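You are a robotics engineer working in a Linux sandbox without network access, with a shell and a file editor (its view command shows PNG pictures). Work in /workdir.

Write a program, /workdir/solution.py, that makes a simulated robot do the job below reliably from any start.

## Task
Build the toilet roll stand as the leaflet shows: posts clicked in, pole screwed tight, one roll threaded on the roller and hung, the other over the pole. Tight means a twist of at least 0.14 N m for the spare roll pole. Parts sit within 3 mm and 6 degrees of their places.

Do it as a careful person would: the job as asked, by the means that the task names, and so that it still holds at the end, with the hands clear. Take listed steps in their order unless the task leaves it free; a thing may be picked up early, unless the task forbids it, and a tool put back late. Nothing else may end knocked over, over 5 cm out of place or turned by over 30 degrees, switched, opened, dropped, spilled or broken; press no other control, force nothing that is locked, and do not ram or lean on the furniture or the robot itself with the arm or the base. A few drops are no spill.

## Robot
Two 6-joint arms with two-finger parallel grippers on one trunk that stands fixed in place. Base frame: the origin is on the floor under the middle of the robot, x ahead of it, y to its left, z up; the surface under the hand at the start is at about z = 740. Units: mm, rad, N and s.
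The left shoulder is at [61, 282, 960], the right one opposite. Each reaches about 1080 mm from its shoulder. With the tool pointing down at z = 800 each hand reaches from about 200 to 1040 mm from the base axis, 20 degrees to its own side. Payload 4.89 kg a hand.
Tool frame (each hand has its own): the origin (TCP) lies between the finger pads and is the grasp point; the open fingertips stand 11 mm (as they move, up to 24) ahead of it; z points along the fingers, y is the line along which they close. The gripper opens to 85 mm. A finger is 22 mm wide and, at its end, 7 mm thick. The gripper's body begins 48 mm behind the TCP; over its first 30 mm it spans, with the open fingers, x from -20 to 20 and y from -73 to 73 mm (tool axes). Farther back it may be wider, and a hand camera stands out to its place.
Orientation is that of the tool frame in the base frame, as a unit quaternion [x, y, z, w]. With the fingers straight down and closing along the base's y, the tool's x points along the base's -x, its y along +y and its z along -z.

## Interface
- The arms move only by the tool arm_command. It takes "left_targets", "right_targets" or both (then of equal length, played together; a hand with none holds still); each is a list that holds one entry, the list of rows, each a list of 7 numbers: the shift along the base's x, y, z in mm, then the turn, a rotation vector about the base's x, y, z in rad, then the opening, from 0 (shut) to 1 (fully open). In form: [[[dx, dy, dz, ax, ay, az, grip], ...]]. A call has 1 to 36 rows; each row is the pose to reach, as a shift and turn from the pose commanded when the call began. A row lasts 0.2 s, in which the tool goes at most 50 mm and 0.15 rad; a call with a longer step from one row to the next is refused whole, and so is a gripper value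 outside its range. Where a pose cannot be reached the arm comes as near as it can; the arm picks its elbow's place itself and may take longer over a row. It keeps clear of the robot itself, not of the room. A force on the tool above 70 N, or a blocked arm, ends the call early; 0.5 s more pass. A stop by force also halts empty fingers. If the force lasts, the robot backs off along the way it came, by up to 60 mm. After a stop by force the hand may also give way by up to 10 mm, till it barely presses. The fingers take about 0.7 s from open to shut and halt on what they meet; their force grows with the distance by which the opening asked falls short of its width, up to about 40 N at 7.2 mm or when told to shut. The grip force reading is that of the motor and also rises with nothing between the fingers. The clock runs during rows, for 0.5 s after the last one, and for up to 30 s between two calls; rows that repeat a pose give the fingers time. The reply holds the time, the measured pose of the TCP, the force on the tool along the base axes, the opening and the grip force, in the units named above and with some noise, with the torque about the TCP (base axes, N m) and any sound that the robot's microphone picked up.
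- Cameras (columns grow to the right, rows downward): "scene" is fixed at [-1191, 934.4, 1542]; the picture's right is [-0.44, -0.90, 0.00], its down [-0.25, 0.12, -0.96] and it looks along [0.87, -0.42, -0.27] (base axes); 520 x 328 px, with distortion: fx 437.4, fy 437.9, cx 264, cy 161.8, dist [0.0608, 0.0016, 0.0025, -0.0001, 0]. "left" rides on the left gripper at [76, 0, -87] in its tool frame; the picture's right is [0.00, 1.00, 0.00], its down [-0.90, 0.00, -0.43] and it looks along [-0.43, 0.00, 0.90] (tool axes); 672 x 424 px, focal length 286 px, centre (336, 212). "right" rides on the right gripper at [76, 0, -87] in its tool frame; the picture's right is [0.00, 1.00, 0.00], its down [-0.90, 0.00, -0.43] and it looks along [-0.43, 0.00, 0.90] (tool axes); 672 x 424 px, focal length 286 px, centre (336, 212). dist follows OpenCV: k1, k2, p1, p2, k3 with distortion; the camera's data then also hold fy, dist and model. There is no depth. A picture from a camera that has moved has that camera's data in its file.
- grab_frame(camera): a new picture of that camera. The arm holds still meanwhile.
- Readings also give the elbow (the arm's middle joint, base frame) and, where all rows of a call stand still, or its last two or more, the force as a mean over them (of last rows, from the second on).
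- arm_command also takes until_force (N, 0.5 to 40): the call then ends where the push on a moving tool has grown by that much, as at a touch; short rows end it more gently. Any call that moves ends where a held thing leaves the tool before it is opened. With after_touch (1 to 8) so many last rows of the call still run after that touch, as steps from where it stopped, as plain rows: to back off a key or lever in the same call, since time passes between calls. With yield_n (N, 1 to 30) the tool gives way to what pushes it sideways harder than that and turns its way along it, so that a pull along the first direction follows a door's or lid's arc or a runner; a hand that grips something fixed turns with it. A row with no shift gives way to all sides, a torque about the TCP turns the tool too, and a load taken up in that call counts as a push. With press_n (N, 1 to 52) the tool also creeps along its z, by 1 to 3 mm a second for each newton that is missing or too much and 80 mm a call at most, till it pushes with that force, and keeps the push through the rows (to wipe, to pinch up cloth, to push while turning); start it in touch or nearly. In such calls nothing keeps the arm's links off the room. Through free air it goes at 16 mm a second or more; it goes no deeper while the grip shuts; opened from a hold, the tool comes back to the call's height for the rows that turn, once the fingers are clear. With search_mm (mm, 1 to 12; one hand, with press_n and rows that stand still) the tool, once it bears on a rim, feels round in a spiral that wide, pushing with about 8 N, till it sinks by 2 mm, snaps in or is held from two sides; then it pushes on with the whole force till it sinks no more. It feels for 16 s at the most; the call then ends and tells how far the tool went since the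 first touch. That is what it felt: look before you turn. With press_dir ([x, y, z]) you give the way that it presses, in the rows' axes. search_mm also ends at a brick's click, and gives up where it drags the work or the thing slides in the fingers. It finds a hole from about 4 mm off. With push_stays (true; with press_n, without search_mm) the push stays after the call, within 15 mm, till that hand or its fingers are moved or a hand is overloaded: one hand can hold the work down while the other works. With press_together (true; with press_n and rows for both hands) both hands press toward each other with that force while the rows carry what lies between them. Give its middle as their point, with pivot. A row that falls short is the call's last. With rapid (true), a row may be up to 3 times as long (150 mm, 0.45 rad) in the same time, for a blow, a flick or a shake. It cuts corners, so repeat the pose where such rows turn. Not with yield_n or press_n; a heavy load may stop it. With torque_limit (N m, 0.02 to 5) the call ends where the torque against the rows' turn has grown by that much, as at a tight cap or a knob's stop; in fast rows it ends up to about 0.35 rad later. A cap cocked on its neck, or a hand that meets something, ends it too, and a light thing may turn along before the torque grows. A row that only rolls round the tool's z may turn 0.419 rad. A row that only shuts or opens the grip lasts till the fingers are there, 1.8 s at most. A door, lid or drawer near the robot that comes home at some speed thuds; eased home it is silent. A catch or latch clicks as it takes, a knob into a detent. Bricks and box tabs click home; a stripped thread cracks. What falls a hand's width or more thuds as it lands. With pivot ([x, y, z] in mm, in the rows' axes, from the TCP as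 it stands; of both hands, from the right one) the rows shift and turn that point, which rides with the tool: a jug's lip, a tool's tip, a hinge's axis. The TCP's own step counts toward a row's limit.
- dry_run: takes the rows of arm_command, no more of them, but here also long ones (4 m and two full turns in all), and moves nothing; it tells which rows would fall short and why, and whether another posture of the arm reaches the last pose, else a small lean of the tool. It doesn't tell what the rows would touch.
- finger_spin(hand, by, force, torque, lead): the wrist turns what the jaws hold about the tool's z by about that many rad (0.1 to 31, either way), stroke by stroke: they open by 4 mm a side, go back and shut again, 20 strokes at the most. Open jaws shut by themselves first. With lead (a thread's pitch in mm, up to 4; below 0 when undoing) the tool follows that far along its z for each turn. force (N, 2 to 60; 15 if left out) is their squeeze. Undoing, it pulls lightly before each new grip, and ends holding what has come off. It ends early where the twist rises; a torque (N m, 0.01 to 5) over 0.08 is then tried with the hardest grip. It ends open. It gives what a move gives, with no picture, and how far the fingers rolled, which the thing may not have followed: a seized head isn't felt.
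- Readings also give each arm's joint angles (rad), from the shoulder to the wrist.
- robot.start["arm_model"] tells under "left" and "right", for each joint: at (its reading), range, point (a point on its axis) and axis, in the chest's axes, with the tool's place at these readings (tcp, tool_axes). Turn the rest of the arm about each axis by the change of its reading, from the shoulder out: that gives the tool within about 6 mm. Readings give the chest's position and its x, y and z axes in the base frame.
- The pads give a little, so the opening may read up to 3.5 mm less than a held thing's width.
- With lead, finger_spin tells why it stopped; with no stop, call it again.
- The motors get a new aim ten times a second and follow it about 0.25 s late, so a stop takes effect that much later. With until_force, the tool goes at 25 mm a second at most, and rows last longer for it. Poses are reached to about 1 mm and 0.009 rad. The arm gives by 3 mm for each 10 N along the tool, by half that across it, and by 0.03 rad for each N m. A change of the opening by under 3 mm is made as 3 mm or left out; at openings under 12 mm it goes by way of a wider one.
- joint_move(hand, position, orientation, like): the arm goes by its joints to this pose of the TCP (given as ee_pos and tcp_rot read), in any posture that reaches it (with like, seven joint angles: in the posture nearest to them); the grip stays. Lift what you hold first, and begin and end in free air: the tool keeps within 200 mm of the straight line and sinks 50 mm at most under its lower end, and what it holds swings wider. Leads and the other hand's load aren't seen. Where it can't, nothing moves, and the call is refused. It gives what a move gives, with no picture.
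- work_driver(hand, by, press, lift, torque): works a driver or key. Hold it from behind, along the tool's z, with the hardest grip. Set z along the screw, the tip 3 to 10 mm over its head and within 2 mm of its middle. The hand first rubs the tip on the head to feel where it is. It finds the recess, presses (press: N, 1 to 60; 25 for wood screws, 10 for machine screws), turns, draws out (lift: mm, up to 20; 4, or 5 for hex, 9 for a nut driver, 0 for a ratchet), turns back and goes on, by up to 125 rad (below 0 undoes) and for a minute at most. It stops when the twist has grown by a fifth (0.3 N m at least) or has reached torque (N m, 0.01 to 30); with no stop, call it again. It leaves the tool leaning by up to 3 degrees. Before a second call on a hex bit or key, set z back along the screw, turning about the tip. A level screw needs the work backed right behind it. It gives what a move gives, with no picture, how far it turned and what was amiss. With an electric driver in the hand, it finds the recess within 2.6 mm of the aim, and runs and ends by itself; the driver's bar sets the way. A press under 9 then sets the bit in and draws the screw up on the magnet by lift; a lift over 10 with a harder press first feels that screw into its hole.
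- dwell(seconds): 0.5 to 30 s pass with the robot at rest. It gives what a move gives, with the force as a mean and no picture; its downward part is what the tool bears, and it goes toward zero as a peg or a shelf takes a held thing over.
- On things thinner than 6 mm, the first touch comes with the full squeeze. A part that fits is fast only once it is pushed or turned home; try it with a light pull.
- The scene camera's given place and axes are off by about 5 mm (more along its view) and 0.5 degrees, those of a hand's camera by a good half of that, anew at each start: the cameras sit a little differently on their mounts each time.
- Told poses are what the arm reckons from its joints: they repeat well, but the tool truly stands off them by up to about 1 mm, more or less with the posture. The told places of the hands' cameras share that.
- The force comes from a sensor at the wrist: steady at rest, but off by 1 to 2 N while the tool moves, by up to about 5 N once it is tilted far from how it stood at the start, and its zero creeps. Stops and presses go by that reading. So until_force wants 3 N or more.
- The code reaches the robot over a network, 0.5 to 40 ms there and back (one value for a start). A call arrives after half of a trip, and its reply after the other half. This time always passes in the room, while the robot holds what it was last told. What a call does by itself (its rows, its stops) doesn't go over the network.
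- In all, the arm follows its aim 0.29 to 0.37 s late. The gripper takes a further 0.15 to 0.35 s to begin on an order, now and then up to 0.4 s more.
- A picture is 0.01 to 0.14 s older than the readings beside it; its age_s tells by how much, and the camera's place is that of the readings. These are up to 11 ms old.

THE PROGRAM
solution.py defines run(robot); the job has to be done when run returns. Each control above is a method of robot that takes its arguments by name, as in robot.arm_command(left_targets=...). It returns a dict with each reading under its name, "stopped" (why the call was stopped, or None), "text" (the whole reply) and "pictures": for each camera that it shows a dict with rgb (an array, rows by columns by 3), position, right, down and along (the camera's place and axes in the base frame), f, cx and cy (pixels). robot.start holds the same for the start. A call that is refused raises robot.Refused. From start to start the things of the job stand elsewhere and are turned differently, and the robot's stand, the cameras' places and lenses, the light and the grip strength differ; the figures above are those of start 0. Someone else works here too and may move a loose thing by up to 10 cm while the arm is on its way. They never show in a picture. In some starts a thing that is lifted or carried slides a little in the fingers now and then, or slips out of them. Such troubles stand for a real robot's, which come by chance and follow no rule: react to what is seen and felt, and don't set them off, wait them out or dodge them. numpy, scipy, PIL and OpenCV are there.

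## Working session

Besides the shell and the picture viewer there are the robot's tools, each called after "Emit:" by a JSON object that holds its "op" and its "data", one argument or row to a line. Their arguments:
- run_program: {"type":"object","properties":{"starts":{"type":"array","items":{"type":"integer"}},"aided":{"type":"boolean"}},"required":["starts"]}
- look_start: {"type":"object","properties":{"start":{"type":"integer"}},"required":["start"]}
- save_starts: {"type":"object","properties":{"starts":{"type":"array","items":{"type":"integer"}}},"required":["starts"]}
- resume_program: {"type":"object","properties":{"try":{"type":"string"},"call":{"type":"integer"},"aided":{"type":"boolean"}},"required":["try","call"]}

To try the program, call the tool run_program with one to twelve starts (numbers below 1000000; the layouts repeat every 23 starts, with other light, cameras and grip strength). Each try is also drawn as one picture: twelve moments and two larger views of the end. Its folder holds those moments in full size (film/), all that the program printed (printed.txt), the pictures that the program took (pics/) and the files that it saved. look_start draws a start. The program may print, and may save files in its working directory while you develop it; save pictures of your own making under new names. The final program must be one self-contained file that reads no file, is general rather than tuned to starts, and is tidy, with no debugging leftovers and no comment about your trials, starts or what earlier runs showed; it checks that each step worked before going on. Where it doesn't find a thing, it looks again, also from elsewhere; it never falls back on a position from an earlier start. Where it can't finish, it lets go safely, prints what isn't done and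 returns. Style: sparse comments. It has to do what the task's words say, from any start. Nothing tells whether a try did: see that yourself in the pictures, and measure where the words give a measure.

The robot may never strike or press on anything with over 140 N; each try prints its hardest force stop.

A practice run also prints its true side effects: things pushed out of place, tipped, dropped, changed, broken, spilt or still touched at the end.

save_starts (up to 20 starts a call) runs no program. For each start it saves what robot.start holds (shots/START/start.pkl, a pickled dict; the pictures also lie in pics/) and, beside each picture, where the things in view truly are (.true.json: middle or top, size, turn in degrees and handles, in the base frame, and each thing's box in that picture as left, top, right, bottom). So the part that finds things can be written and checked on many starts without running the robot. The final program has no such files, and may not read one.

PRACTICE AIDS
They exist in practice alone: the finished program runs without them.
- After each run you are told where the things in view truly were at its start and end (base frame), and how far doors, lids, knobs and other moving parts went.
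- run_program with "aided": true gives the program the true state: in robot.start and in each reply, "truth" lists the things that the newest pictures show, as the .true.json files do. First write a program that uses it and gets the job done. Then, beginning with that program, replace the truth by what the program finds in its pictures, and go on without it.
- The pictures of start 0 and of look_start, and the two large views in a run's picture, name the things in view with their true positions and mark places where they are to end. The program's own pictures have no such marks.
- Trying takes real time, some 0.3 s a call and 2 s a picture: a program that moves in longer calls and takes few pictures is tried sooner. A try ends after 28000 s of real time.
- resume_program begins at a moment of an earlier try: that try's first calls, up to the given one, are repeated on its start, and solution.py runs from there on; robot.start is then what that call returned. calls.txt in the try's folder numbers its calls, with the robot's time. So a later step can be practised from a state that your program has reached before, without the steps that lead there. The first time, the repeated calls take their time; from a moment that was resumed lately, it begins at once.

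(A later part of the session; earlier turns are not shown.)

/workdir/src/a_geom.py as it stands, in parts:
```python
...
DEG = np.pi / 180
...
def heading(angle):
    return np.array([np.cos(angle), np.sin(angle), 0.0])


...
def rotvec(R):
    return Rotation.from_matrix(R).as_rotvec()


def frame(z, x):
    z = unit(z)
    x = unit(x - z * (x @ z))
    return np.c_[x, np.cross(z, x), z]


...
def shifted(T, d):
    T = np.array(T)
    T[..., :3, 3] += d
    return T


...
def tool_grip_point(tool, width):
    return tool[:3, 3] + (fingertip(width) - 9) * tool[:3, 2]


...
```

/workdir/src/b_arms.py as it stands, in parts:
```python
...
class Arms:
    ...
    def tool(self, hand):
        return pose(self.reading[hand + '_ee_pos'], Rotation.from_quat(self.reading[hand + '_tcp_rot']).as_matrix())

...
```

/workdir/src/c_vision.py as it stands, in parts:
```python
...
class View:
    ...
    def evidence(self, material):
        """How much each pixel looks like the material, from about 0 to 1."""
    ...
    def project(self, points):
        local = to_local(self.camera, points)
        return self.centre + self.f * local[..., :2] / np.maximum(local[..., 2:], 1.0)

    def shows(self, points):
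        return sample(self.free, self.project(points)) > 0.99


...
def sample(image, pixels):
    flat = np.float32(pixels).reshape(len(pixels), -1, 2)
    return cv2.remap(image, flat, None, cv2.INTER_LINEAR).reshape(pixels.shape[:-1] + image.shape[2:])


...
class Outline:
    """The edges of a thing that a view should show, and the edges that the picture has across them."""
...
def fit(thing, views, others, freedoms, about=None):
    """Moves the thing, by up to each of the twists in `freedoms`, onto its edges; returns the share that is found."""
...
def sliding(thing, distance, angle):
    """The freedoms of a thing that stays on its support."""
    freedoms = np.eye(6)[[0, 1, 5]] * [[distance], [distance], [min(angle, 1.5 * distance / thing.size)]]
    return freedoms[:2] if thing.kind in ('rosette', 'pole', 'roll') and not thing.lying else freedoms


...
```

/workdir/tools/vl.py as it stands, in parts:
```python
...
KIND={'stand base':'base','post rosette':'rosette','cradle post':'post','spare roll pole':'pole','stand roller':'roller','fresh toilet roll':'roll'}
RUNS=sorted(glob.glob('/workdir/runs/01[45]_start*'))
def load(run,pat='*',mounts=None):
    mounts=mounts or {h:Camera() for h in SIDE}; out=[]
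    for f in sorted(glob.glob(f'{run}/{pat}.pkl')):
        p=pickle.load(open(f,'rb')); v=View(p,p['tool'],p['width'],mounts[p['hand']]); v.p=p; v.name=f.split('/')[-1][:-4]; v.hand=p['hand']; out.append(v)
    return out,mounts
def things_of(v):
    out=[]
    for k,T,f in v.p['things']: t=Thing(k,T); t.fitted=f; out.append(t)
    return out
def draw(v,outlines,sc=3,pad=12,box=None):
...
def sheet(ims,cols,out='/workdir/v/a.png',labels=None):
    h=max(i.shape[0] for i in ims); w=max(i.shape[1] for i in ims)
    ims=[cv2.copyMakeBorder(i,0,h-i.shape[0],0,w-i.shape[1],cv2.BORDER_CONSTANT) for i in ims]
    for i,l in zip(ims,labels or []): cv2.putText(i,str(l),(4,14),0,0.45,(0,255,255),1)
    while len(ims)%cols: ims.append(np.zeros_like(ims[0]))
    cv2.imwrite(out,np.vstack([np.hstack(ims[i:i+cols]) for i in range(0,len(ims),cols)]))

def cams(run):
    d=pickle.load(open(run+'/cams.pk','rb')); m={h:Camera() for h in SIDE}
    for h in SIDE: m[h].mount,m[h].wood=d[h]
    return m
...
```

```bash
cd /workdir && cat src/dev_truth.py && cat tools/vl.py && cat tools/t8.sh && cat tools/t8.py; cat tools/dry.py
```

```text
import pickle
np.set_printoptions(precision=1, suppress=True, linewidth=150)
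KIND={'stand base':'base','post rosette':'rosette','cradle post':'post','spare roll pole':'pole','stand roller':'roller','fresh toilet roll':'roll'}
MID={'base':-1*Z,'rosette':8*Z,'pole':77*Z}
def middle(part): return to_world(part.T, MID.get(part.kind,0*Z)[None])[0]
def truth_pose(t, like=None):
    kind=KIND[t['name']]; c=np.array(t['centre'],float); yaw=t['yaw']*DEG
    if kind=='base': return pose([c[0],c[1],BASE_TOP],turn(yaw*Z))
    if kind=='pole' and t['tilt']<45: return pose(c-77*Z)
    if kind=='rosette': return pose(c-8*Z)
    if kind=='roll':
        if abs(t['tilt']-90)>45: return pose(c)
        a=heading(yaw+np.pi/2)
        if like is not None and a@like[:3,2]<0: a=-a
        return pose(c,frame(a,Z))
    T=resting(kind,c[:2],yaw,True)
    if c[2]>752: T[2,3]=c[2]
    if kind=='pole': T=shifted(T,-77*T[:3,2])
    return T
class Dev(Job):
    count=0
    def note(s,t):
        with open('log.txt','a') as f: print(f"{s.arms.reading['time_s']:6.1f}",t,file=f)
        if 'SETBACK' in str(t): print(f"{s.arms.reading['time_s']:.0f}",t[8:60])
    def shot(s,hand,tag,part=None):
        s.arms.stay(hand)
        r=s.arms.robot.grab_frame(camera=hand); p=r['pictures'][hand]; s.truth=r.get('truth') or []
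        s.count+=1
        pickle.dump(dict(p,tag=tag,hand=hand,truth=s.truth,tool=s.arms.tool(hand),width=s.arms.width(hand),things=[(t.kind,t.T,t.fitted) for t in s.things],
            part=s.things.index(part) if part else None,held=[s.things.index(t) for t in s.hold.parts] if s.hold else []),open(f'{s.count:03d}_{tag}_{part.kind if part else ""}.pkl','wb'))
    def true(s,part,truth=None):
        c=[t for t in (truth or s.truth) if KIND.get(t['name'])==part.kind]
        rivals=[p for p in s.all(part.kind) if p is not part]
        c=[t for t in c if not any(np.linalg.norm(middle(p)-t['centre'])<min(20,np.linalg.norm(middle(part)-t['centre'])) for p in rivals)]
        return min(c,key=lambda t:np.linalg.norm(middle(part)-t['centre']),default=None)
    def update(s,part):
        t=s.true(part)
        if t is None: s.note(f'{part.kind} not in view'); return
        d=t['centre']-middle(part)
        if np.linalg.norm(d)>2: s.note(f'{part.kind} is off by {d}: {t["centre"]} {t["yaw"]} {t["tilt"]}')
        part.T=truth_pose(t,part.T) if not (part.kind=='roll' and abs(part.axis[2])>0.7 and abs(t['tilt']-90)>45) else pose(t['centre'],part.T[:3,:3])
        if part.kind in('rosette','pole') : pass
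    def survey(s):
        found={}
        for hand,ys in (('left',(380,60)),('right',(-540,-220))):
            other='left' if hand=='right' else 'right'
            s.go(other,parked(other))
            for x,z,tilt,y in ((640,1060,5,ys[0]),(830,1040,20,ys[0]),(830,1040,20,ys[1]),(640,1060,5,ys[1])):
                s.go(hand,pose([x,y,z],turn(-tilt*DEG*Y)@frame(-Z,-X))); s.shot(hand,'survey')
                for t in s.truth:
                    if t['name'] in KIND and not any(k[0]==t['name'] and np.linalg.norm(np.subtract(k[1],t['centre']))<15 for k in found): found[t['name'],tuple(t['centre'])]=t
        s.things=[Thing(KIND[t['name']],truth_pose(t)) for t in found.values()]
        s.note([(t.kind,t.at) for t in s.things])
        p=s.all('pole')[0].at; cy=p[1]-260; dx=p[0]-880
        s.things+=[Thing('rack',pose([p[0],p[1]+60,TABLE],turn(np.pi/2*Z))),Thing('rest',pose([655+dx,cy-280,TABLE],turn(np.pi/2*Z))),Thing('leaflet',pose([1070+dx,cy,TABLE]))]
        s.table=((570+dx,1200+dx),(cy-650,cy+650))
        for hand in ('right','left'):
            for spin,slant,dist in ((0,0.6,260),(1.7,0.2,300),(-1.7,0.2,300)):
                point=s.base.at+70*unit((shoulder(hand)-s.base.at)*[1,1,0])
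                s.go(*s.viewpoint(point,dist,[hand],slant=slant,spin=spin)); s.shot(hand,'calib',s.base)
    def inspect(s,part):
        hand,T=s.viewpoint(middle(part),200+min(part.size,100),seen=(part,),slant=0.5 if part.kind=='pole' else 0)
        s.go(hand,T,85); s.shot(hand,'inspect',part); s.update(part)
        t=s.true(part)
        if t and ((part.kind=='rosette' and t['tilt']>20) or (part.kind=='pole' and t['tilt']>20)): 
            for sl in (0.5,0.8): s.go(*s.viewpoint(np.array(t['centre'],float),250,seen=(part,),slant=sl)); s.shot(hand,'odd',part)
            raise RuntimeError(f'odd {t}')
    def confirm(s,part,hand):
        s.shot(hand,'confirm',part); old=part.T; s.update(part)
        if part.kind in('rosette','pole') and part.axis[2]>0.7: part.T=pose(part.at,old[:3,:3])
    def check_hover(s,part):
        s.shot(s.hold.hand,'hover',part); s.update(s.base); t=s.true(part)
        
        if t is None: return
        d=t['centre']-middle(part); s.note(f'hover {part.kind} off {d} yaw {t["yaw"]} tilt {t["tilt"]}')
        s.hold.parts[part]=np.linalg.inv(s.arms.tool(s.hold.hand))@shifted(part.T,d)
    def track(s):
        if s.arms.reading['stopped'] and 'as much as was asked' not in s.arms.reading['stopped']: s.note('STOP '+s.arms.reading['stopped'])
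        if 'reach' in s.arms.reading['text'] or 'heard' in s.arms.reading['text']: s.note([l for l in s.arms.reading['text'].split('\n') if 'reach' in l or 'heard' in l])
        super().track()
        if s.hold and s.arms.reading.get('truth'):
            for part in s.hold.parts:
                t=s.true(part,s.arms.reading['truth'])
                if t:
                    d=to_local(s.arms.tool(s.hold.hand),np.array([t['centre'],middle(part)])); d=d[0]-d[1]
                    if np.linalg.norm(d)>2: s.note(f'   in hand {part.kind} slid {d} yaw {t["yaw"]} tilt {t["tilt"]} w {s.arms.width(s.hold.hand)}')
    def pick(s,part,plan):
        t=grip_pose(part.T,plan.grip); p=plan.goal@plan.grip.G
        s.note(f"PICK {part.kind} {part.at} {plan.hand} tilt {np.degrees(np.arccos(min(1,-t[2,2]))):.0f}/{np.degrees(np.arccos(min(1,-p[2,2]))):.0f} tw {plan.grip.twist/DEG:.0f} -> {plan.goal[:3,3]}")
        r=super().pick(part,plan)
        if r: s.note(f'   width {s.hold.width} for {plan.grip.width:.1f}'); s.shot(plan.hand,'held',part)
        return r
    def lower(s,part,*a,**k):
        r=super().lower(part,*a,**k); s.note(f'   lowered {part.kind} {r:.1f}'); return r
    def let_go(s,hand,opening=None):
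        parts=list(s.hold.parts) if s.hold else []
        super().let_go(hand,opening); s.shot(hand,'released',parts[0] if parts else None)
        for part in parts:
            t=s.true(part); s.note(f'   released {part.kind} {t and (t["centre"],t["yaw"],t["tilt"])} model {middle(part)}')

def run(robot):
    job=Dev(robot)
    try: job.build(); print('DONE',job.arms.reading['time_s'])
    except (Setback,RuntimeError) as e:
        print('FAILED',e); job.shot('left','fail'); job.shot('right','fail')
import sys, glob, pickle, time, numpy as np, cv2
np.set_printoptions(precision=2,suppress=True,linewidth=170)
FILES=('a_geom.py','b_arms.py','c_vision.py')
exec(compile(''.join(open('/workdir/src/'+f).read() for f in FILES),'sol','exec'))
KIND={'stand base':'base','post rosette':'rosette','cradle post':'post','spare roll pole':'pole','stand roller':'roller','fresh toilet roll':'roll'}
RUNS=sorted(glob.glob('/workdir/runs/01[45]_start*'))
def load(run,pat='*',mounts=None):
    mounts=mounts or {h:Camera() for h in SIDE}; out=[]
    for f in sorted(glob.glob(f'{run}/{pat}.pkl')):
        p=pickle.load(open(f,'rb')); v=View(p,p['tool'],p['width'],mounts[p['hand']]); v.p=p; v.name=f.split('/')[-1][:-4]; v.hand=p['hand']; out.append(v)
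    return out,mounts
def things_of(v):
    out=[]
    for k,T,f in v.p['things']: t=Thing(k,T); t.fitted=f; out.append(t)
    return out
def draw(v,outlines,sc=3,pad=12,box=None):
    px=np.vstack([o.pixels for o in outlines])
    if box is None:
        lo=np.maximum(px.min(0)-pad,0).astype(int); hi=np.minimum(px.max(0)+pad,[672,424]).astype(int)
    else: lo,hi=np.array(box[:2]),np.array(box[2:])
    im=v.p['rgb'][lo[1]:hi[1],lo[0]:hi[0],::-1]
    im=np.clip(im*(110/np.mean(im)),0,255).astype(np.uint8)
    im=cv2.resize(im,None,fx=sc,fy=sc,interpolation=cv2.INTER_CUBIC)
    for q in (px-lo+0.5)*sc-0.5: cv2.circle(im,tuple(np.int32(q*16)),14,(255,255,0),-1,cv2.LINE_AA,4)
    return im[::-1,::-1].copy()
def sheet(ims,cols,out='/workdir/v/a.png',labels=None):
    h=max(i.shape[0] for i in ims); w=max(i.shape[1] for i in ims)
    ims=[cv2.copyMakeBorder(i,0,h-i.shape[0],0,w-i.shape[1],cv2.BORDER_CONSTANT) for i in ims]
    for i,l in zip(ims,labels or []): cv2.putText(i,str(l),(4,14),0,0.45,(0,255,255),1)
    while len(ims)%cols: ims.append(np.zeros_like(ims[0]))
    cv2.imwrite(out,np.vstack([np.hstack(ims[i:i+cols]) for i in range(0,len(ims),cols)]))

def cams(run):
    d=pickle.load(open(run+'/cams.pk','rb')); m={h:Camera() for h in SIDE}
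    for h in SIDE: m[h].mount,m[h].wood=d[h]
    return m
def save_cams(run,m): pickle.dump({h:(m[h].mount,m[h].wood) for h in SIDE},open(run+'/cams.pk','wb'))
(OMP_NUM_THREADS=1 python tools/t8.py 0 > v/d1.txt 2>&1 & OMP_NUM_THREADS=1 python tools/t8.py 1 > v/d2.txt 2>&1; wait); cat v/d1.txt v/d2.txt | grep -v "^ " | grep -v "^_\?start"; for k in $@; do cat v/d1.txt v/d2.txt | grep "^  $k" | sed 's/, /,/g; s/0\././g; s/ a0//g' | awk '{$1="";printf "%s;",$0}END{print ""}' | sed "s/^/$k /"; done
exec(open('/workdir/tools/vl.py').read())
for run in RUNS[int(sys.argv[1])::2]:
    t0=time.time()
    vs,m=load(run,'00*survey*'); cal=load(run,'0[01]*calib*',m)[0]; truth=things_of(cal[0])
    for h in SIDE: m[h].learn_wood([v for v in vs if v.hand==h])
    table=find_table(vs); known=[]; out=[f'{run[-7:]} {np.array(table).ravel()}']
    for kind,n,st in (('roll',2,[(False,TABLE)]),('base',1,[(False,TABLE)]),('leaflet',1,[(False,TABLE)]),('rack',1,[(False,TABLE)]),('rest',1,[(False,TABLE)]),
        ('pole',1,[(False,TABLE+19)]),('rosette',2,[(False,TABLE)]),('post',2,[(True,TABLE)]),('roller',1,[(True,TABLE)])):
        f=detect(kind,vs+(cal if kind not in('roll','base') else []),known,table,st,n); got=[]; rest=[]
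        for t in f:
            (got if len(got)<n and all(np.linalg.norm(t.middle-g.middle)>30 for g in got) else rest).append(t)
        known+=got; e=[]
        for t in got:
            g=min([x for x in truth if x.kind==kind],key=lambda x:np.linalg.norm(x.at-t.at)); d=np.linalg.norm((g.at-t.at)[:2]); a=np.degrees(np.arccos(np.clip(g.T[:3,0 if kind=='base' else 2]@t.T[:3,0 if kind=='base' else 2],-1,1)))
            if kind=='roller': a=min(a,180-a)
            e.append(f'{t.debug}'+('' if kind=='leaflet' else f' d{d:.1f} a{a:.0f}'))
        rest=[t for t in rest if kind in('post','base') or all(np.linalg.norm(t.middle-g.middle)>15 for g in got)]
        out.append(f'  {kind}: '+' '.join(e)+' | '+' '.join(str(t.debug) for t in rest[:1]))
        if kind=='base': calibrate(known,vs+cal); save_cams(run,m)
    print('\n'.join(out),f'{time.time()-t0:.0f}s',flush=True)
"""Planner test without the simulator."""
import sys, json, time, pickle, numpy as np
src=''.join(open('/workdir/src/'+f).read() for f in ('a_geom.py','b_arms.py','d_job.py'))
exec(compile(src,'sol','exec'))
np.set_printoptions(precision=1,suppress=True,linewidth=150)
KIND={'stand base':'base','post rosette':'rosette','cradle post':'post','spare roll pole':'pole','stand roller':'roller','fresh toilet roll':'roll'}
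def layout(k):
    th={}
    for c in ['scene','left','right']:
        for t in json.load(open(f'/workdir/shots/{k}/pics/000_{c}.true.json'))['things']: th[(t['name'],tuple(t['centre']))]=t
    return list(th.values())
def from_truth(t):
    kind=KIND[t['name']]; c=t['centre']; yaw=t['yaw']*DEG
    if kind=='base': return Thing(kind,pose([c[0],c[1],BASE_TOP],turn(yaw*Z)))
    if kind=='pole': return Thing(kind,pose([c[0],c[1],c[2]-77]))
    T=resting(kind,c[:2],yaw,kind in('post','roller'))
    if kind=='roller' and c[2]>752: T[2,3]=c[2]
    return Thing(kind,T)
def fixtures(things):
    p=[t for t in things if t.kind=='pole'][0].at; cy=p[1]-260; dx=p[0]-880
    return [Thing('rack',pose([p[0],p[1]+60,TABLE],turn(np.pi/2*Z))),Thing('rest',pose([655+dx,cy-280,TABLE],turn(np.pi/2*Z))),Thing('leaflet',pose([1070+dx,cy,TABLE]))],((570+dx,1200+dx),(cy-650,cy+650))
class Fake:
    class Refused(Exception): pass
    def __init__(s,k):
        s.start=pickle.load(open(f'/workdir/shots/{k}/start.pkl','rb')); s.r={k:v for k,v in s.start.items() if k!='pictures'}; s.calls=0; s.rows=0; s.want=0
    def arm_command(s,**kw):
        h='left' if 'left_targets' in kw else 'right'; rows=np.array(kw[h+'_targets'][0]); s.calls+=1; s.rows+=len(rows)
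        assert 1<=len(rows)<=36
        d=np.diff(np.vstack([np.zeros(7),rows]),axis=0); assert np.linalg.norm(d[:,:3],axis=1).max()<=50 and np.linalg.norm(d[:,3:6],axis=1).max()<=0.15, d
        r=dict(s.r); r[h+'_ee_pos']=np.array(r[h+'_ee_pos'])+rows[-1,:3]
        r[h+'_tcp_rot']=(Rotation.from_rotvec(rows[-1,3:6])*Rotation.from_quat(r[h+'_tcp_rot'])).as_quat()
        r[h+'_grip_width']=max(rows[-1,6]*85,s.want if rows[-1,6]==0 else 0); r['text']='heard: snap' if 'press_n' in kw else ''; s.r=r; return r
    def finger_spin(s,**kw): return dict(s.r,text='rose to the torque')
class Dry(Job):
    def note(s,t):
        if 'SETBACK' in t: s.log.append(t)
    def survey(s):
        s.things=[from_truth(t) for t in s.lay]; f,s.table=fixtures(s.things); s.things+=f
    def inspect(s,part):
        if part.kind in('post','roller','roll','pole') and abs(part.axis[2])<0.7: part.T=pose(part.at,frame(part.axis,Z))
        hand,T=s.viewpoint(part.at,230+part.size,seen=(part,)); s.go(hand,T,85)
    def confirm(s,part,hand): pass
    def check_hover(s,part): pass
    def pick(s,part,plan):
        s.arms.robot.want=plan.grip.width; t=grip_pose(part.T,plan.grip); p=plan.goal@plan.grip.G
        s.log.append(f"{part.kind}:{plan.hand[0]}{np.degrees(np.arccos(min(1,-t[2,2]))):.0f}/{np.degrees(np.arccos(min(1,-p[2,2]))):.0f}"+(f"tw{plan.grip.twist/DEG:.0f}" if plan.grip.twist else '')+f"({plan.cost:.1f})")
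        return super().pick(part,plan)
    def put_down(s,part,goal): s.log[-1]+='>'+str(goal[:2,3].round()); super().put_down(part,goal)
    def drag_base(s,way,d):
        s.log.append(f'DRAG {d} {way}'); s.arms.robot.want=18; super().drag_base(way,d)
    def click_post(s,x): s.arms.robot.want=0; super().click_post(x)
    def nudge(s,roll,miss): s.arms.robot.want=0; super().nudge(roll,miss)
    def centre(s,kind):
        roll = min(s.all('roll'), key=lambda roll: np.linalg.norm(roll.at - seat(s.base.T, kind)[:3, 3]))
        if kind=='spare':
            bad=0
            for w in around(6):
                roll.T=shifted(seat(s.base.T,'spare'),6*w)
                try: super().centre(kind)
                except Setback as e: bad+=1
            if bad: s.log.append(f'NUDGEFAIL{bad}')
        else: super().centre(kind)
if __name__=='__main__':
  for k in (list(map(int,sys.argv[1:])) or range(23)):
    t0=time.time(); r=Fake(k); j=Dry(r); j.lay=layout(k); j.log=[]
    try: j.build(); res='ok'
    except Setback as e: res='FAIL '+str(e)
    print(k,res,f'{time.time()-t0:.0f}s calls {r.calls} rows {r.rows}',' '.join(j.log),flush=True)
```

```bash
cd /workdir && ls runs/015_start27 | head -20; ls runs/015_start27/film; cat runs/015_start27/log.txt | cut -c1-220; cat runs/015_start27/printed.txt; grep -h -B2 -A4 "SETBACK" runs/01[45]*/log.txt | cut -c1-200 | head -150
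```

```text
001_survey_.pkl
002_survey_.pkl
003_survey_.pkl
004_survey_.pkl
005_survey_.pkl
006_survey_.pkl
007_survey_.pkl
008_survey_.pkl
009_calib_base.pkl
010_calib_base.pkl
011_calib_base.pkl
012_calib_base.pkl
013_calib_base.pkl
014_calib_base.pkl
015_inspect_rosette.pkl
016_confirm_rosette.pkl
017_held_rosette.pkl
018_hover_rosette.pkl
019_released_rosette.pkl
020_inspect_rosette.pkl
00_0s.png
01_22s.png
02_50s.png
03_89s.png
04_115s.png
05_147s.png
06_186s.png
07_232s.png
08_288s.png
09_440s.png
10_583s.png
11_715s.png
  28.1 [('base', array([790.,   0., 760.])), ('rosette', array([646., 208., 740.])), ('rosette', array([751., 375., 740.])), ('roller', array([645. , -97. , 751.5])), ('roll', array([ 795., -277.,  791.])), ('roll', arra
  72.7 PICK rosette [646. 208. 740.] left tilt 0/0 tw 0 -> [790. 138. 760.]
  84.2    width 52.4 for 54.0
  90.8 hover rosette off [-0.1  0.1  0.3] yaw -17.0 tilt 0
  96.2    lowered rosette 0.3
 100.2    released rosette ([790.0, 139.0, 768.0], -17.0, 0) model [790.3 137.7 768.3]
 107.6 PICK rosette [751. 375. 740.] left tilt 0/0 tw 0 -> [790.   2. 760.]
 118.9    width 53.6 for 54.0
 126.1 hover rosette off [-0.2 -0.1  0.4] yaw 155.0 tilt 0
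 131.4    lowered rosette 0.2
 135.5    released rosette ([790.0, 2.0, 768.0], 155.0, 0) model [790.3   1.9 768.2]
 141.4 PICK post [756.  280.  751.3] left tilt 0/0 tw 0 -> [732.5 322.5 751.3]
 152.8    width 16.0 for 16.0
 161.9    lowered post -0.1
 165.7    released post ([733.0, 322.0, 751.0], 60.0, 96) model [732.7 321.8 751.2]
 170.8 PICK post [733.  322.  751.3] left tilt 51/45 tw 0 -> [790. 138. 813.]
 183.7    width 16.0 for 16.0
 190.7 hover post off [-0.4  0.1 -1.1] yaw -90.0 tilt 0
 196.2    lowered post 0.7
 200.1    released post ([790.0, 137.0, 814.0], -90.0, 0) model [789.5 137.6 813.7]
 214.4 touch [1.1 0.  0.6]
 216.7 press 20 [ 0.9 -0.4  0.3] [-1.5  1.1 18.7] 
 219.0 press 30 [ 1.3 -0.5 -0.5] [-3.2  2.3 31.2] heard: snap
 233.2 PICK post [947.   58.  751.3] left tilt 25/25 tw -30 -> [732.5 322.5 751.3]
 249.2    in hand post slid [1.3 0.4 2. ] yaw 51.0 tilt 96 w 16.0
 249.2    width 16.0 for 16.0
 251.8    in hand post slid [1.3 0.1 1.7] yaw 51.0 tilt 96 w 16.0
 258.2    in hand post slid [ 1.4 -0.2  2. ] yaw -70.0 tilt 96 w 16.0
 259.1    in hand post slid [ 1.4 -0.3  1.9] yaw -65.0 tilt 96 w 16.0
 262.6    lowered post 2.6
 266.5    released post ([732.0, 322.0, 751.0], -90.0, 96) model [732.3 322.4 753.9]
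 273.0 PICK post [732.  322.  751.3] right tilt 51/45 tw 0 -> [790.   2. 813.]
 293.6    width 16.0 for 16.0
 306.4 hover post off [ 0.4  0.4 -0. ] yaw -90.0 tilt 1
 311.9    lowered post 2.1
 315.7    released post ([790.0, 2.0, 814.0], -90.0, 0) model [790.4   1.9 815.1]
 330.7 touch [-0.3 -0.1  0.6]
 333.0 press 20 [0.2 0.1 0.3] [-1.7  0.2 21.2] 
 335.3 press 30 [ 0.  -0.5 -0.6] [-2.7  0.9 29.6] heard: snap
 344.4 PICK pole [880. 260. 760.] left tilt 32/32 tw 0 -> [ 790. -100.  760.]
 355.0    width 23.9 for 22.0
 364.3 hover pole off [-0.1 -0.2 -0.1] yaw 180.0 tilt 0
 368.3    lowered pole 5.0
 368.3 pole at 5.000620898172315
 373.4    released pole ([790.0, -100.0, 842.0], 180.0, 0) model [ 789.8 -100.8  842.1]
 439.8 , [0.0, 1.0, 0.0], [0.0, 0.0, 1.0]]|head pan, tilt: [0.014, 0.763]|fingers rolled: 12.497|strokes: 6
 497.2 , [0.0, 1.0, 0.0], [0.0, 0.0, 1.0]]|head pan, tilt: [0.014, 0.763]|fingers rolled: 12.497|strokes: 6
 511.1 , 0.763]|fingers rolled: 0.0|strokes: 2|stopped: the twist at the wrist rose to the torque asked for
 511.1 STOP the twist at the wrist rose to the torque asked for
 519.7 PICK roll [ 795. -277.  791.] right tilt 36/54 tw 0 -> [ 824.3 -335.7  794. ]
 532.5    width 35.5 for 37.5
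 543.9    in hand roll slid [ 1.  -1.8  0.1] yaw 121.0 tilt 90 w 35.5
 548.7    lowered roll 0.1
 552.6    released roll ([824.0, -334.0, 794.0], 120.0, 90) model [ 824.7 -335.4  794.1]
 563.3 PICK roller [645.  -97.  751.5] right tilt 12/12 tw 0 -> [790.  70. 870.]
 577.3    width 22.8 for 23.0
 603.9 hover roller off [-0.5 -0.3 -1.3] yaw -90.0 tilt 1
 606.9    lowered roller 0.2
 606.9 roller at 0.17884281314184136
 610.7    released roller ([790.0, 69.0, 850.0], -90.0, 21) model [789.5  70.  870.2]
 610.7    released roll ([790.0, 79.0, 841.0], -180.0, 90) model [789.5  78.2 861.9]
 616.3 hung miss [ 0. -9.  0.]
 641.4 hung miss [ 0. -0.  0.]
 651.4 PICK roll [ 954. -124.  791.] right tilt 22/22 tw 0 -> [ 790. -100.  880.]
 668.5    width 34.4 for 35.6
 676.4 hover roll off [-0.5 -0.3 -0.7] yaw -56.0 tilt 0
 686.0    released roll ([787.0, -108.0, 811.0], -56.0, 0) model [790.2 -99.7 879.9]
 691.4 roll is off by [-3. -8.  0.]: [787.0, -108.0, 811.0] -56.0 0
 691.4 spare miss [3. 8. 0.]
 711.3 spare miss [ 0. -1.  0.]
DONE 715.5
 277.9    width 16.1 for 16.0
 285.9 STOP stopped in row 22 (left hand): the held thing left the tool; the commanded pose is now the measured one
 285.9 SETBACK the post slipped out of the fingers
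 291.2 post is off by [-90.7  71.1 -99.9]: [721.0, 178.0, 752.0] -78.0 96
 291.2 PICK post [721.  178.  751.3] left tilt 44/52 tw 0 -> [825.    8.1 813. ]
 308.4    width 16.1 for 16.0
 316.3 hover post off [0.3 0.5 0.2] yaw -5.0 tilt 168
--
 328.9 hover post off [-0.3 -0.1  0.1] yaw -5.0 tilt 168
 332.4    lowered post 16.7
 333.4 SETBACK the post does not enter its socket
--
 247.4 hover post off [ 0.8  0.4 -0.9] yaw 89.0 tilt 0
 251.3    lowered post 12.9
 252.3 SETBACK the post does not enter its socket
--
 478.6 STOP the twist at the wrist rose to the torque asked for
 488.6 PICK roll [ 754. -368.  791.] right tilt 36/54 tw 0 -> [ 794.3 -525.7  794. ]
 505.5 SETBACK the fingers missed the roll
 512.0 roll is off by [ 12. -76.   0.]: [766.0, -444.0, 791.0] 93.0 0
 512.0 PICK roll [ 766. -444.  791.] right tilt 36/54 tw 0 -> [ 794.3 -525.7  794. ]
 527.0    width 36.0 for 37.5
 544.1    in hand roll slid [-0.2 -1.7  1.2] yaw 30.0 tilt 90 w 35.6
--
 686.0 roll is off by [ -12.7 -225.6  -71. ]: [681.0, -290.0, 794.0] 84.0 90
 686.0 hung miss [-9.8  1.   0. ]
 686.0 SETBACK no way to push the roll
 688.9 hung miss [-9.8  1.   0. ]
 688.9 SETBACK no way to push the roll
 690.6 hung miss [-9.8  1.   0. ]
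 690.6 SETBACK no way to push the roll
 692.4 hung miss [-9.8  1.   0. ]
 692.4 SETBACK no way to push the roll
--
 307.9    width 16.1 for 16.0
 310.5 STOP stopped in row 4 (right hand): the held thing left the tool; the commanded pose is now the measured one
 310.5 SETBACK the post slipped out of the fingers
 319.3 post is off by [ 40.2  -1.5 -52.6]: [701.0, 252.0, 752.0] 71.0 96
 319.3 PICK post [701.  252.  751.3] left tilt 0/0 tw 0 -> [732.5 292.5 751.3]
 332.4    width 16.1 for 16.0
 345.5    lowered post -0.2
--
 401.5 hover post off [-0.1 -0.2 -0.2] yaw 90.0 tilt 168
 404.8    lowered post 16.9
 405.9 SETBACK the post does not enter its socket
--
 168.9    width 54.0 for 54.0
 171.4 STOP stopped in row 4 (left hand): the held thing left the tool; the commanded pose is now the measured one
 171.4 SETBACK the rosette slipped out of the fingers
 177.5 rosette is off by [ 46.   59.8 -43.2]: [847.0, 138.0, 748.0] 178.0 0
 177.5 PICK rosette [847. 138. 740.] left tilt 0/0 tw 0 -> [ 658.3 -113.8  760. ]
 189.9    width 54.0 for 54.0
 196.3 hover rosette off [ 0.7  0.1 -0.2] yaw 167.0 tilt 0
--
 515.5 PICK roll [ 760. -330.  791.] right tilt 36/54 tw 0 -> [ 794.3 -515.7  794. ]
 530.4 STOP stopped in row 4 (right hand): the held thing left the tool; the commanded pose is now the measured one
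 530.4 SETBACK the roll slipped out of the fingers
 536.9 roll is off by [  4.1  -7.1 -25. ]: [764.0, -337.0, 791.0] -106.0 0
 536.9 PICK roll [ 764. -337.  791.] right tilt 36/54 tw 0 -> [ 794.3 -515.7  794. ]
 551.0    in hand roll slid [-0.  -1.9  0.9] yaw -105.0 tilt 1 w 36.4
 551.0    width 36.4 for 37.5
--
 119.9    in hand rosette slid [ 0.3  0.  24.9] yaw -133.0 tilt 0 w 48.7
 119.9    width 53.6 for 54.0
 121.8 SETBACK the rosette slipped out of the fingers
 127.0 rosette is off by [ -0.3  -0.  -97.2]: [792.0, 336.0, 748.0] -133.0 0
 127.0 PICK rosette [792. 336. 740.] left tilt 0/0 tw 0 -> [747.   10.6 760. ]
 140.9    width 52.5 for 54.0
 147.3 hover rosette off [ 0.5 -0.4 -0.2] yaw -122.0 tilt 0
--
 209.5 STOP stopped in row 4 (left hand): the held thing left the tool; the commanded pose is now the measured one
 209.5 ['heard: thud']
 209.5 SETBACK the post slipped out of the fingers
 215.0 post is off by [-12.9  41.3 -89.1]: [710.0, 203.0, 752.0] 109.0 96
 215.0 PICK post [710.  203.  751.3] left tilt 51/45 tw 0 -> [747.   10.6 813. ]
 229.1    width 15.9 for 16.0
 237.1 hover post off [ 0.2 -0.9  0.8] yaw -167.0 tilt 1
--
 517.9    width 22.9 for 23.0
 520.6 STOP stopped in row 4 (right hand): the held thing left the tool; the commanded pose is now the measured one
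 520.6 SETBACK the roller slipped out of the fingers
 529.0 roller is off by [  8.1  11.9 -52.8]: [744.0, -217.0, 752.0] 83.0 65
 529.0 PICK roller [ 744.  -217.   751.5] right tilt 12/12 tw 0 -> [680.5  -3.6 870. ]
 542.8    width 22.9 for 23.0
 564.0 hover roller off [-0.6 -0.4  0.9] yaw -168.0 tilt 61
--
 551.8 PICK roller [ 656. -280.  759.] right tilt 40/40 tw 15 -> [ 756.1 -523.9  751.5]
 566.5 STOP stopped in row 4 (right hand): the held thing left the tool; the commanded pose is now the measured one
 566.5 SETBACK the roller slipped out of the fingers
 567.5 STOP stopped in row 2 (right hand): the held thing left the tool; the commanded pose is now the measured one
 567.5 SETBACK the right arm was stopped: stopped in row 2 (right hand): the held thing left the tool; the commanded pose is now the measured one
 576.5 roller is off by [  7.8   1.7 -21.9]: [665.0, -278.0, 766.0] -77.0 38
 576.5 PICK roller [ 665. -278.  766.] right tilt 12/12 tw 0 -> [766.4 116.  870. ]
 591.1    width 22.8 for 23.0
 606.5    in hand roll slid [1.2 0.5 1.6] yaw -56.0 tilt 85 w 22.8
```

View /workdir/start0/pics/000_scene.png

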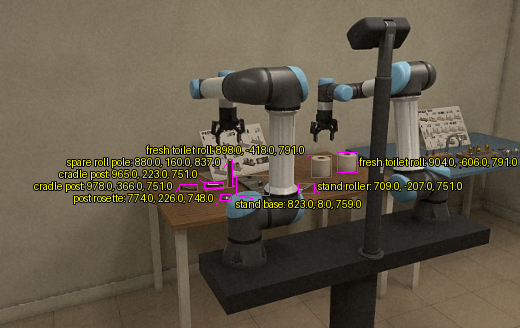

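```bash
cd /workdir && cat > tools/t10.py <<'EOF'
exec(open('/workdir/tools/vl.py').read())
import collections
def truth_mid(v,t):
    c=[np.array(x['centre'],float) for x in v.p['truth'] if KIND.get(x['name'])==t.kind]
    return min(c,key=lambda c:np.linalg.norm(c-t.middle),default=None)
def in_hand(part,tool):
    x,y,z=tool[:3,:3].T; o=np.zeros(3)
    f=[np.r_[5*x,o],np.r_[5*z,o],np.r_[1*y,o],np.r_[o,0.1*y]]
    if part.kind=='post': f.append(np.r_[o,0.2*part.axis])
    if part.kind in('rosette','roll'): f.append(np.r_[o,0.03*x])
    return np.array(f)
st=collections.defaultdict(list)
for run in RUNS[int(sys.argv[1])::2]:
    if run.endswith('23') or run.endswith('31'): continue
    m=cams(run)
    for v in load(run,'*_h[eo][lv]*',m)[0]:
        th=things_of(v); part=th[v.p['part']]; others=[t for t in th if t is not part]; tool=v.p['tool']
        c=truth_mid(v,part); T0=part.T
        s=fit(part,[v],others,in_hand(part,tool),tool_grip_point(tool,v.p['width']))
        R=tool[:3,:3]
        row=[s,*((part.middle-c)@R if c is not None else [np.nan]*3),*(rotvec(part.T[:3,:3]@T0[:3,:3].T)@T0[:3,:3]/DEG)]
        if v.p['tag']=='hover':
            base=[t for t in th if t.kind=='base'][0]; B=base.T
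            sb=fit(base,[v],[t for t in th if t is not base],sliding(base,2.5,0.1)); row+=[sb,*((base.at-B[:3,3])@B[:3,:2]),rotvec(base.T[:3,:3]@B[:3,:3].T)[2]/DEG]
            base.T=shifted(B,[40,30,0]); row+=[fit(base,[v],[t for t in th if t is not base],sliding(base,2.5,0.1))]
        st[v.p['tag'],part.kind].append(row)
pickle.dump(dict(st),open(f'/workdir/v/st{sys.argv[1]}.pk','wb'))
EOF
cat > tools/stat.py <<'EOF'
import pickle,numpy as np
np.set_printoptions(precision=2,suppress=True,linewidth=170)
a,b=[pickle.load(open(f'/workdir/v/st{i}.pk','rb')) for i in (0,1)]
for k in sorted(set(a)|set(b)):
    r=np.array(a.get(k,[])+b.get(k,[])); print(k,len(r))
    for n,f in (('min',np.nanmin),('med',np.nanmedian),('max',np.nanmax)): print('   ',n,f(r,0))
EOF
mv tools/stat.py tools/stats_.py
export OMP_NUM_THREADS=1; (python tools/t10.py 0 & python tools/t10.py 1; wait) && python tools/stats_.py
```

```text
('held', 'pole') 13
    min [ 0.42 -0.63 -0.43 -2.3  -0.2  -0.38 -0.  ]
    med [ 0.53  0.37  0.13 -0.9  -0.    0.31  0.  ]
    max [ 0.59  1.29  0.81 -0.25  0.    1.88  0.  ]
('held', 'post') 36
    min [  0.35  -2.42  -1.8   -1.24  -0.    -1.9  -10.88]
    med [ 0.64 -0.81 -0.01  0.03 -0.   -0.37 -0.73]
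    max [0.75 2.06 0.76 3.   0.   1.44 4.18]
('held', 'roll') 24
    min [ 0.24 -3.53 -2.86 -0.12 -1.88 -1.94 -0.7 ]
    med [ 0.32 -1.37  0.83  5.54  0.07  0.26  0.  ]
    max [0.45 0.84 3.15 8.35 2.51 2.65 1.13]
('held', 'roller') 13
    min [ 0.33 -0.73 -0.61  1.34 -0.   -3.98 -0.  ]
    med [ 0.49  2.45 -0.18  6.27  0.    4.52  0.  ]
    max [0.6  3.81 1.02 9.19 0.01 6.53 0.  ]
('held', 'rosette') 32
    min [  0.3   -6.11  -0.83 -20.66  -2.66  -4.5   -0.13]
    med [ 0.67  0.12  0.03 -1.64 -0.02  0.2  -0.  ]
    max [0.78 5.45 1.23 4.24 1.98 4.58 0.22]
('hover', 'pole') 12
    min [ 0.24 -0.86 -0.51 -2.47 -0.18 -0.28 -0.    0.34 -2.27 -1.94 -0.35  0.04]
    med [ 0.56  0.27 -0.01 -0.83 -0.    0.19 -0.    0.67 -0.54 -0.   -0.09  0.07]
    max [0.62 1.79 1.65 0.46 0.   1.97 0.   0.73 0.42 1.24 0.11 0.11]
('hover', 'post') 31
    min [ 0.52 -3.28 -0.67 -2.35 -0.   -0.96 -7.02  0.47 -1.09 -0.42 -0.41  0.04]
    med [ 0.64 -1.22  0.19  0.09 -0.    0.21  0.58  0.61  0.81  0.32 -0.13  0.11]
    max [0.71 0.55 1.31 2.29 0.   1.48 7.03 0.78 2.23 0.89 0.19 0.18]
('hover', 'roll') 11
    min [ 0.27 -3.3  -0.82  2.3  -0.7  -0.86 -0.33  0.44 -0.57 -0.9  -0.14  0.01]
    med [ 0.31 -1.78  0.99  5.01  0.08  0.81  0.    0.54 -0.   -0.03  0.01  0.07]
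    max [0.43 0.15 3.73 5.75 2.38 2.18 0.68 0.73 0.   0.53 0.15 0.17]
('hover', 'roller') 12
    min [ 0.33 -3.23 -0.43 -2.27 -0.   -0.53 -0.    0.5  -0.31 -0.14 -0.35  0.04]
    med [ 0.37  0.59  0.23  0.29 -0.    0.14 -0.    0.64 -0.04  0.27 -0.12  0.07]
    max [0.48 2.39 1.29 3.19 0.   0.81 0.   0.73 0.92 0.96 0.06 0.16]
('hover', 'rosette') 28
    min [ 0.3  -5.11 -0.65 -2.55 -2.48 -0.46 -0.25  0.49 -1.59 -1.46 -0.61  0.02]
    med [ 0.7   0.62 -0.03 -1.25 -0.02  0.11 -0.    0.58  0.12 -0.11 -0.12  0.08]
    max [0.79 2.2  1.   2.44 0.97 4.17 0.15 0.69 1.7  2.66 0.13 0.2 ]
```

```bash
cd /workdir && cat > tools/t11.py <<'EOF'
exec(open('/workdir/tools/t10.py').read().split("st=coll")[0])
ims=[];lab=[]
for run,pat in [a.split(':') for a in sys.argv[1:]]:
    run=glob.glob(f'/workdir/runs/01[45]_start{run}')[0]; m=cams(run)
    v=load(run,pat,m)[0][0]
    th=things_of(v); part=th[v.p['part']]; others=[t for t in th if t is not part]; tool=v.p['tool']
    c=truth_mid(v,part); e0=(part.middle-c)@tool[:3,:3]
    a=draw(v,[Outline(part,v,others)],1,box=(0,0,672,424))
    s=fit(part,[v],others,in_hand(part,tool),tool_grip_point(tool,v.p['width']))
    b=draw(v,[Outline(part,v,others)],1,box=(0,0,672,424))
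    ims+=[a,b]; lab+=[f'{v.name} {e0}',f'{s:.2f} {(part.middle-c)@tool[:3,:3]}']
sheet(ims,2,labels=lab)
EOF
export OMP_NUM_THREADS=1; python tools/t11.py '27:*held_roller' '27:*held_roll' '27:*hover_post'
```

```text
(no output)
```

View /workdir/v/a.png

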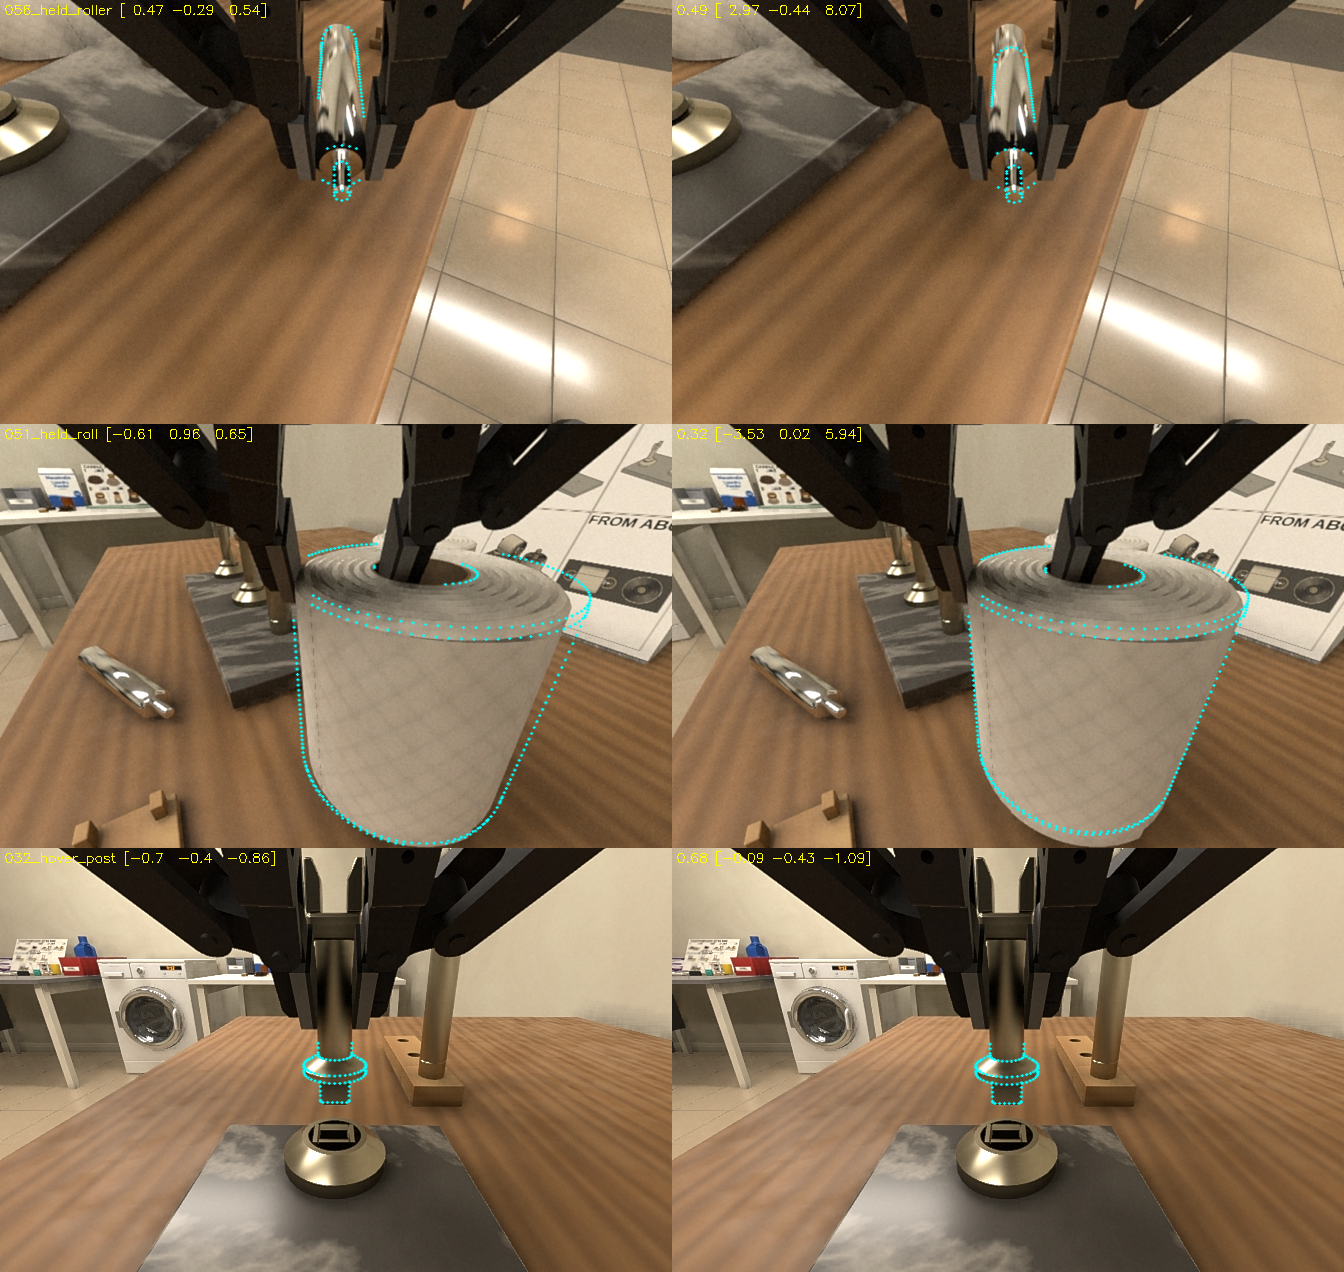

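```bash
cd /workdir && cat > tools/t12.py <<'EOF'
exec(open('/workdir/tools/t10.py').read().split("st=coll")[0])
st=collections.defaultdict(list); rng=np.random.default_rng(0)
def likeness(t,v,others):
    p=t.surface; p=p[v.shows(p)]; 
    return float(np.mean(sample(v.evidence(MATERIAL[t.kind]),v.project(p)))) if len(p) else 0
for run in RUNS[int(sys.argv[1])::2]:
    if run.endswith('23') or run.endswith('31'): continue
    m=cams(run)
    for tag in ('inspect','confirm','released'):
      for v in load(run,f'*_{tag}_?*',m)[0]:
        if v.p['part'] is None: continue
        th=things_of(v); part=th[v.p['part']]; others=[t for t in th if t is not part]
        c=truth_mid(v,part)
        if c is None or np.linalg.norm(c-part.middle)>3: continue
        T0=part.T; s=fit(part,[v],others,sliding(part,5,0.1)); e=(part.middle-c); l=likeness(part,v,others)
        e=e@(frame(Z,part.axis) if part.lying else np.eye(3))
        part.T=shifted(T0,rng.uniform(25,70)*heading(rng.uniform(0,7))); f=fit(part,[v],others,sliding(part,5,0.1)); lf=likeness(part,v,others)
        st[tag,part.kind+('_L' if part.kind=='roll' and part.lying else '')].append([s,l,*e[:2],f,lf])
pickle.dump(dict(st),open(f'/workdir/v/st{sys.argv[1]}.pk','wb'))
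EOF
export OMP_NUM_THREADS=1; (python tools/t12.py 0 & python tools/t12.py 1; wait) && python tools/stats_.py | paste - - - - | sed 's/  */ /g'
```

```text
('confirm', 'base') 6	 min [ 0.58 0.92 -0.64 -0.01 0.05 0.64]	 med [0.65 0.93 0.26 0.65 0.1 0.79]	 max [0.69 0.95 1.51 1.46 0.15 0.87]
('confirm', 'pole') 13	 min [ 0.43 0.56 -1.19 -0.74 0.04 -0.02]	 med [ 0.54 0.75 -0.13 -0.18 0.12 0.18]	 max [0.65 0.83 0.62 0.68 0.26 0.57]
('confirm', 'post') 36	 min [ 0.52 0.31 -2.61 -1.48 0.02 -0.53]	 med [ 0.65 0.57 0.48 -0.14 0.15 -0.05]	 max [0.74 0.81 2.42 1.37 0.26 0.47]
('confirm', 'roll') 26	 min [ 0.53 0.55 -1.29 -0.42 0.05 0.32]	 med [0.61 0.77 0.11 0.36 0.14 0.51]	 max [0.78 0.85 1.06 1.48 0.2 0.93]
('confirm', 'roll_L') 12	 min [ 0. 0.43 -1.63 -1.82 0. 0.29]	 med [0. 0.68 0. 0. 0. 0.6 ]	 max [0. 0.82 0. 0. 0.22 0.85]
('confirm', 'roller') 14	 min [ 0.31 0.61 -2.74 -1.35 0.04 0. ]	 med [ 0.53 0.68 -1.18 -0.17 0.17 0.37]	 max [0.66 0.84 2.3 2.68 0.31 0.94]
('confirm', 'rosette') 32	 min [ 0.24 0.45 -1.19 -1.63 0.02 -0.39]	 med [0.65 0.65 0.48 0.2 0.11 0.09]	 max [0.76 0.86 4.72 1.88 0.21 0.52]
('inspect', 'base') 6	 min [ 0.73 0.82 -0.54 -0.94 0.07 0.6 ]	 med [0.73 0.88 0.12 0.15 0.09 0.76]	 max [0.77 0.98 1.17 0.89 0.37 0.9 ]
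('inspect', 'pole') 13	 min [ 0.5 0.72 -0.72 -0.96 0.08 -0.1 ]	 med [ 0.55 0.76 -0.09 0.05 0.19 0.12]	 max [0.64 0.86 0.84 1.32 0.3 0.48]
('inspect', 'post') 35	 min [ 0.52 0.27 -1.01 -1.25 0.02 -0.45]	 med [ 0.64 0.46 0.3 0.06 0.1 -0.16]	 max [0.75 0.79 1.93 1.14 0.31 0.25]
('inspect', 'roll') 37	 min [ 0.55 0.75 -1.2 -1.25 0.08 0.28]	 med [0.82 0.88 0.09 0.19 0.14 0.43]	 max [0.87 0.93 1.34 2.15 0.3 0.76]
('inspect', 'roll_L') 31	 min [ 0.42 0.8 -1.33 -1.33 0.02 0.39]	 med [ 0.5 0.89 -0.14 -0.11 0.13 0.55]	 max [0.64 0.96 1.32 1.89 0.3 0.77]
('inspect', 'roller') 12	 min [ 0.3 0.61 -0.49 -1.05 0.03 0.04]	 med [ 0.52 0.73 0.18 -0.18 0.14 0.31]	 max [0.59 0.8 0.64 1.43 0.21 0.62]
('inspect', 'rosette') 28	 min [ 0.53 0.37 -1.05 -1.01 0.03 -0.35]	 med [ 0.63 0.5 0.12 0.26 0.08 -0.09]	 max [0.75 0.74 1.64 2.36 0.15 0.26]
('released', 'pole') 8	 min [ 0.5 0.6 -0.97 0.13 0.07 -0.24]	 med [ 0.55 0.65 -0.44 0.53 0.22 0.1 ]	 max [0.63 0.79 0.79 1.09 0.34 0.32]
('released', 'post') 33	 min [ 0.53 0.35 -2.79 -1.67 0.02 -0.27]	 med [0.66 0.65 0.3 0.18 0.12 0.09]	 max [0.76 0.91 4.45 3.21 0.33 0.51]
('released', 'roll') 1	 min [0.54 0.72 0.1 1.42 0.15 0.69]	 med [0.54 0.72 0.1 1.42 0.15 0.69]	 max [0.54 0.72 0.1 1.42 0.15 0.69]
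('released', 'roll_L') 5	 min [ 0.38 0.65 -3.71 -1.9 0.1 0.34]	 med [ 0.45 0.76 -2.8 -0.77 0.16 0.49]	 max [0.6 0.84 0.33 0.01 0.16 0.67]
('released', 'rosette') 26	 min [ 0.53 0.53 -2.35 -3.1 0.03 -0.31]	 med [0.68 0.71 0.2 0.12 0.12 0.26]	 max [0.8 0.88 3.28 2.53 0.21 0.59]
```

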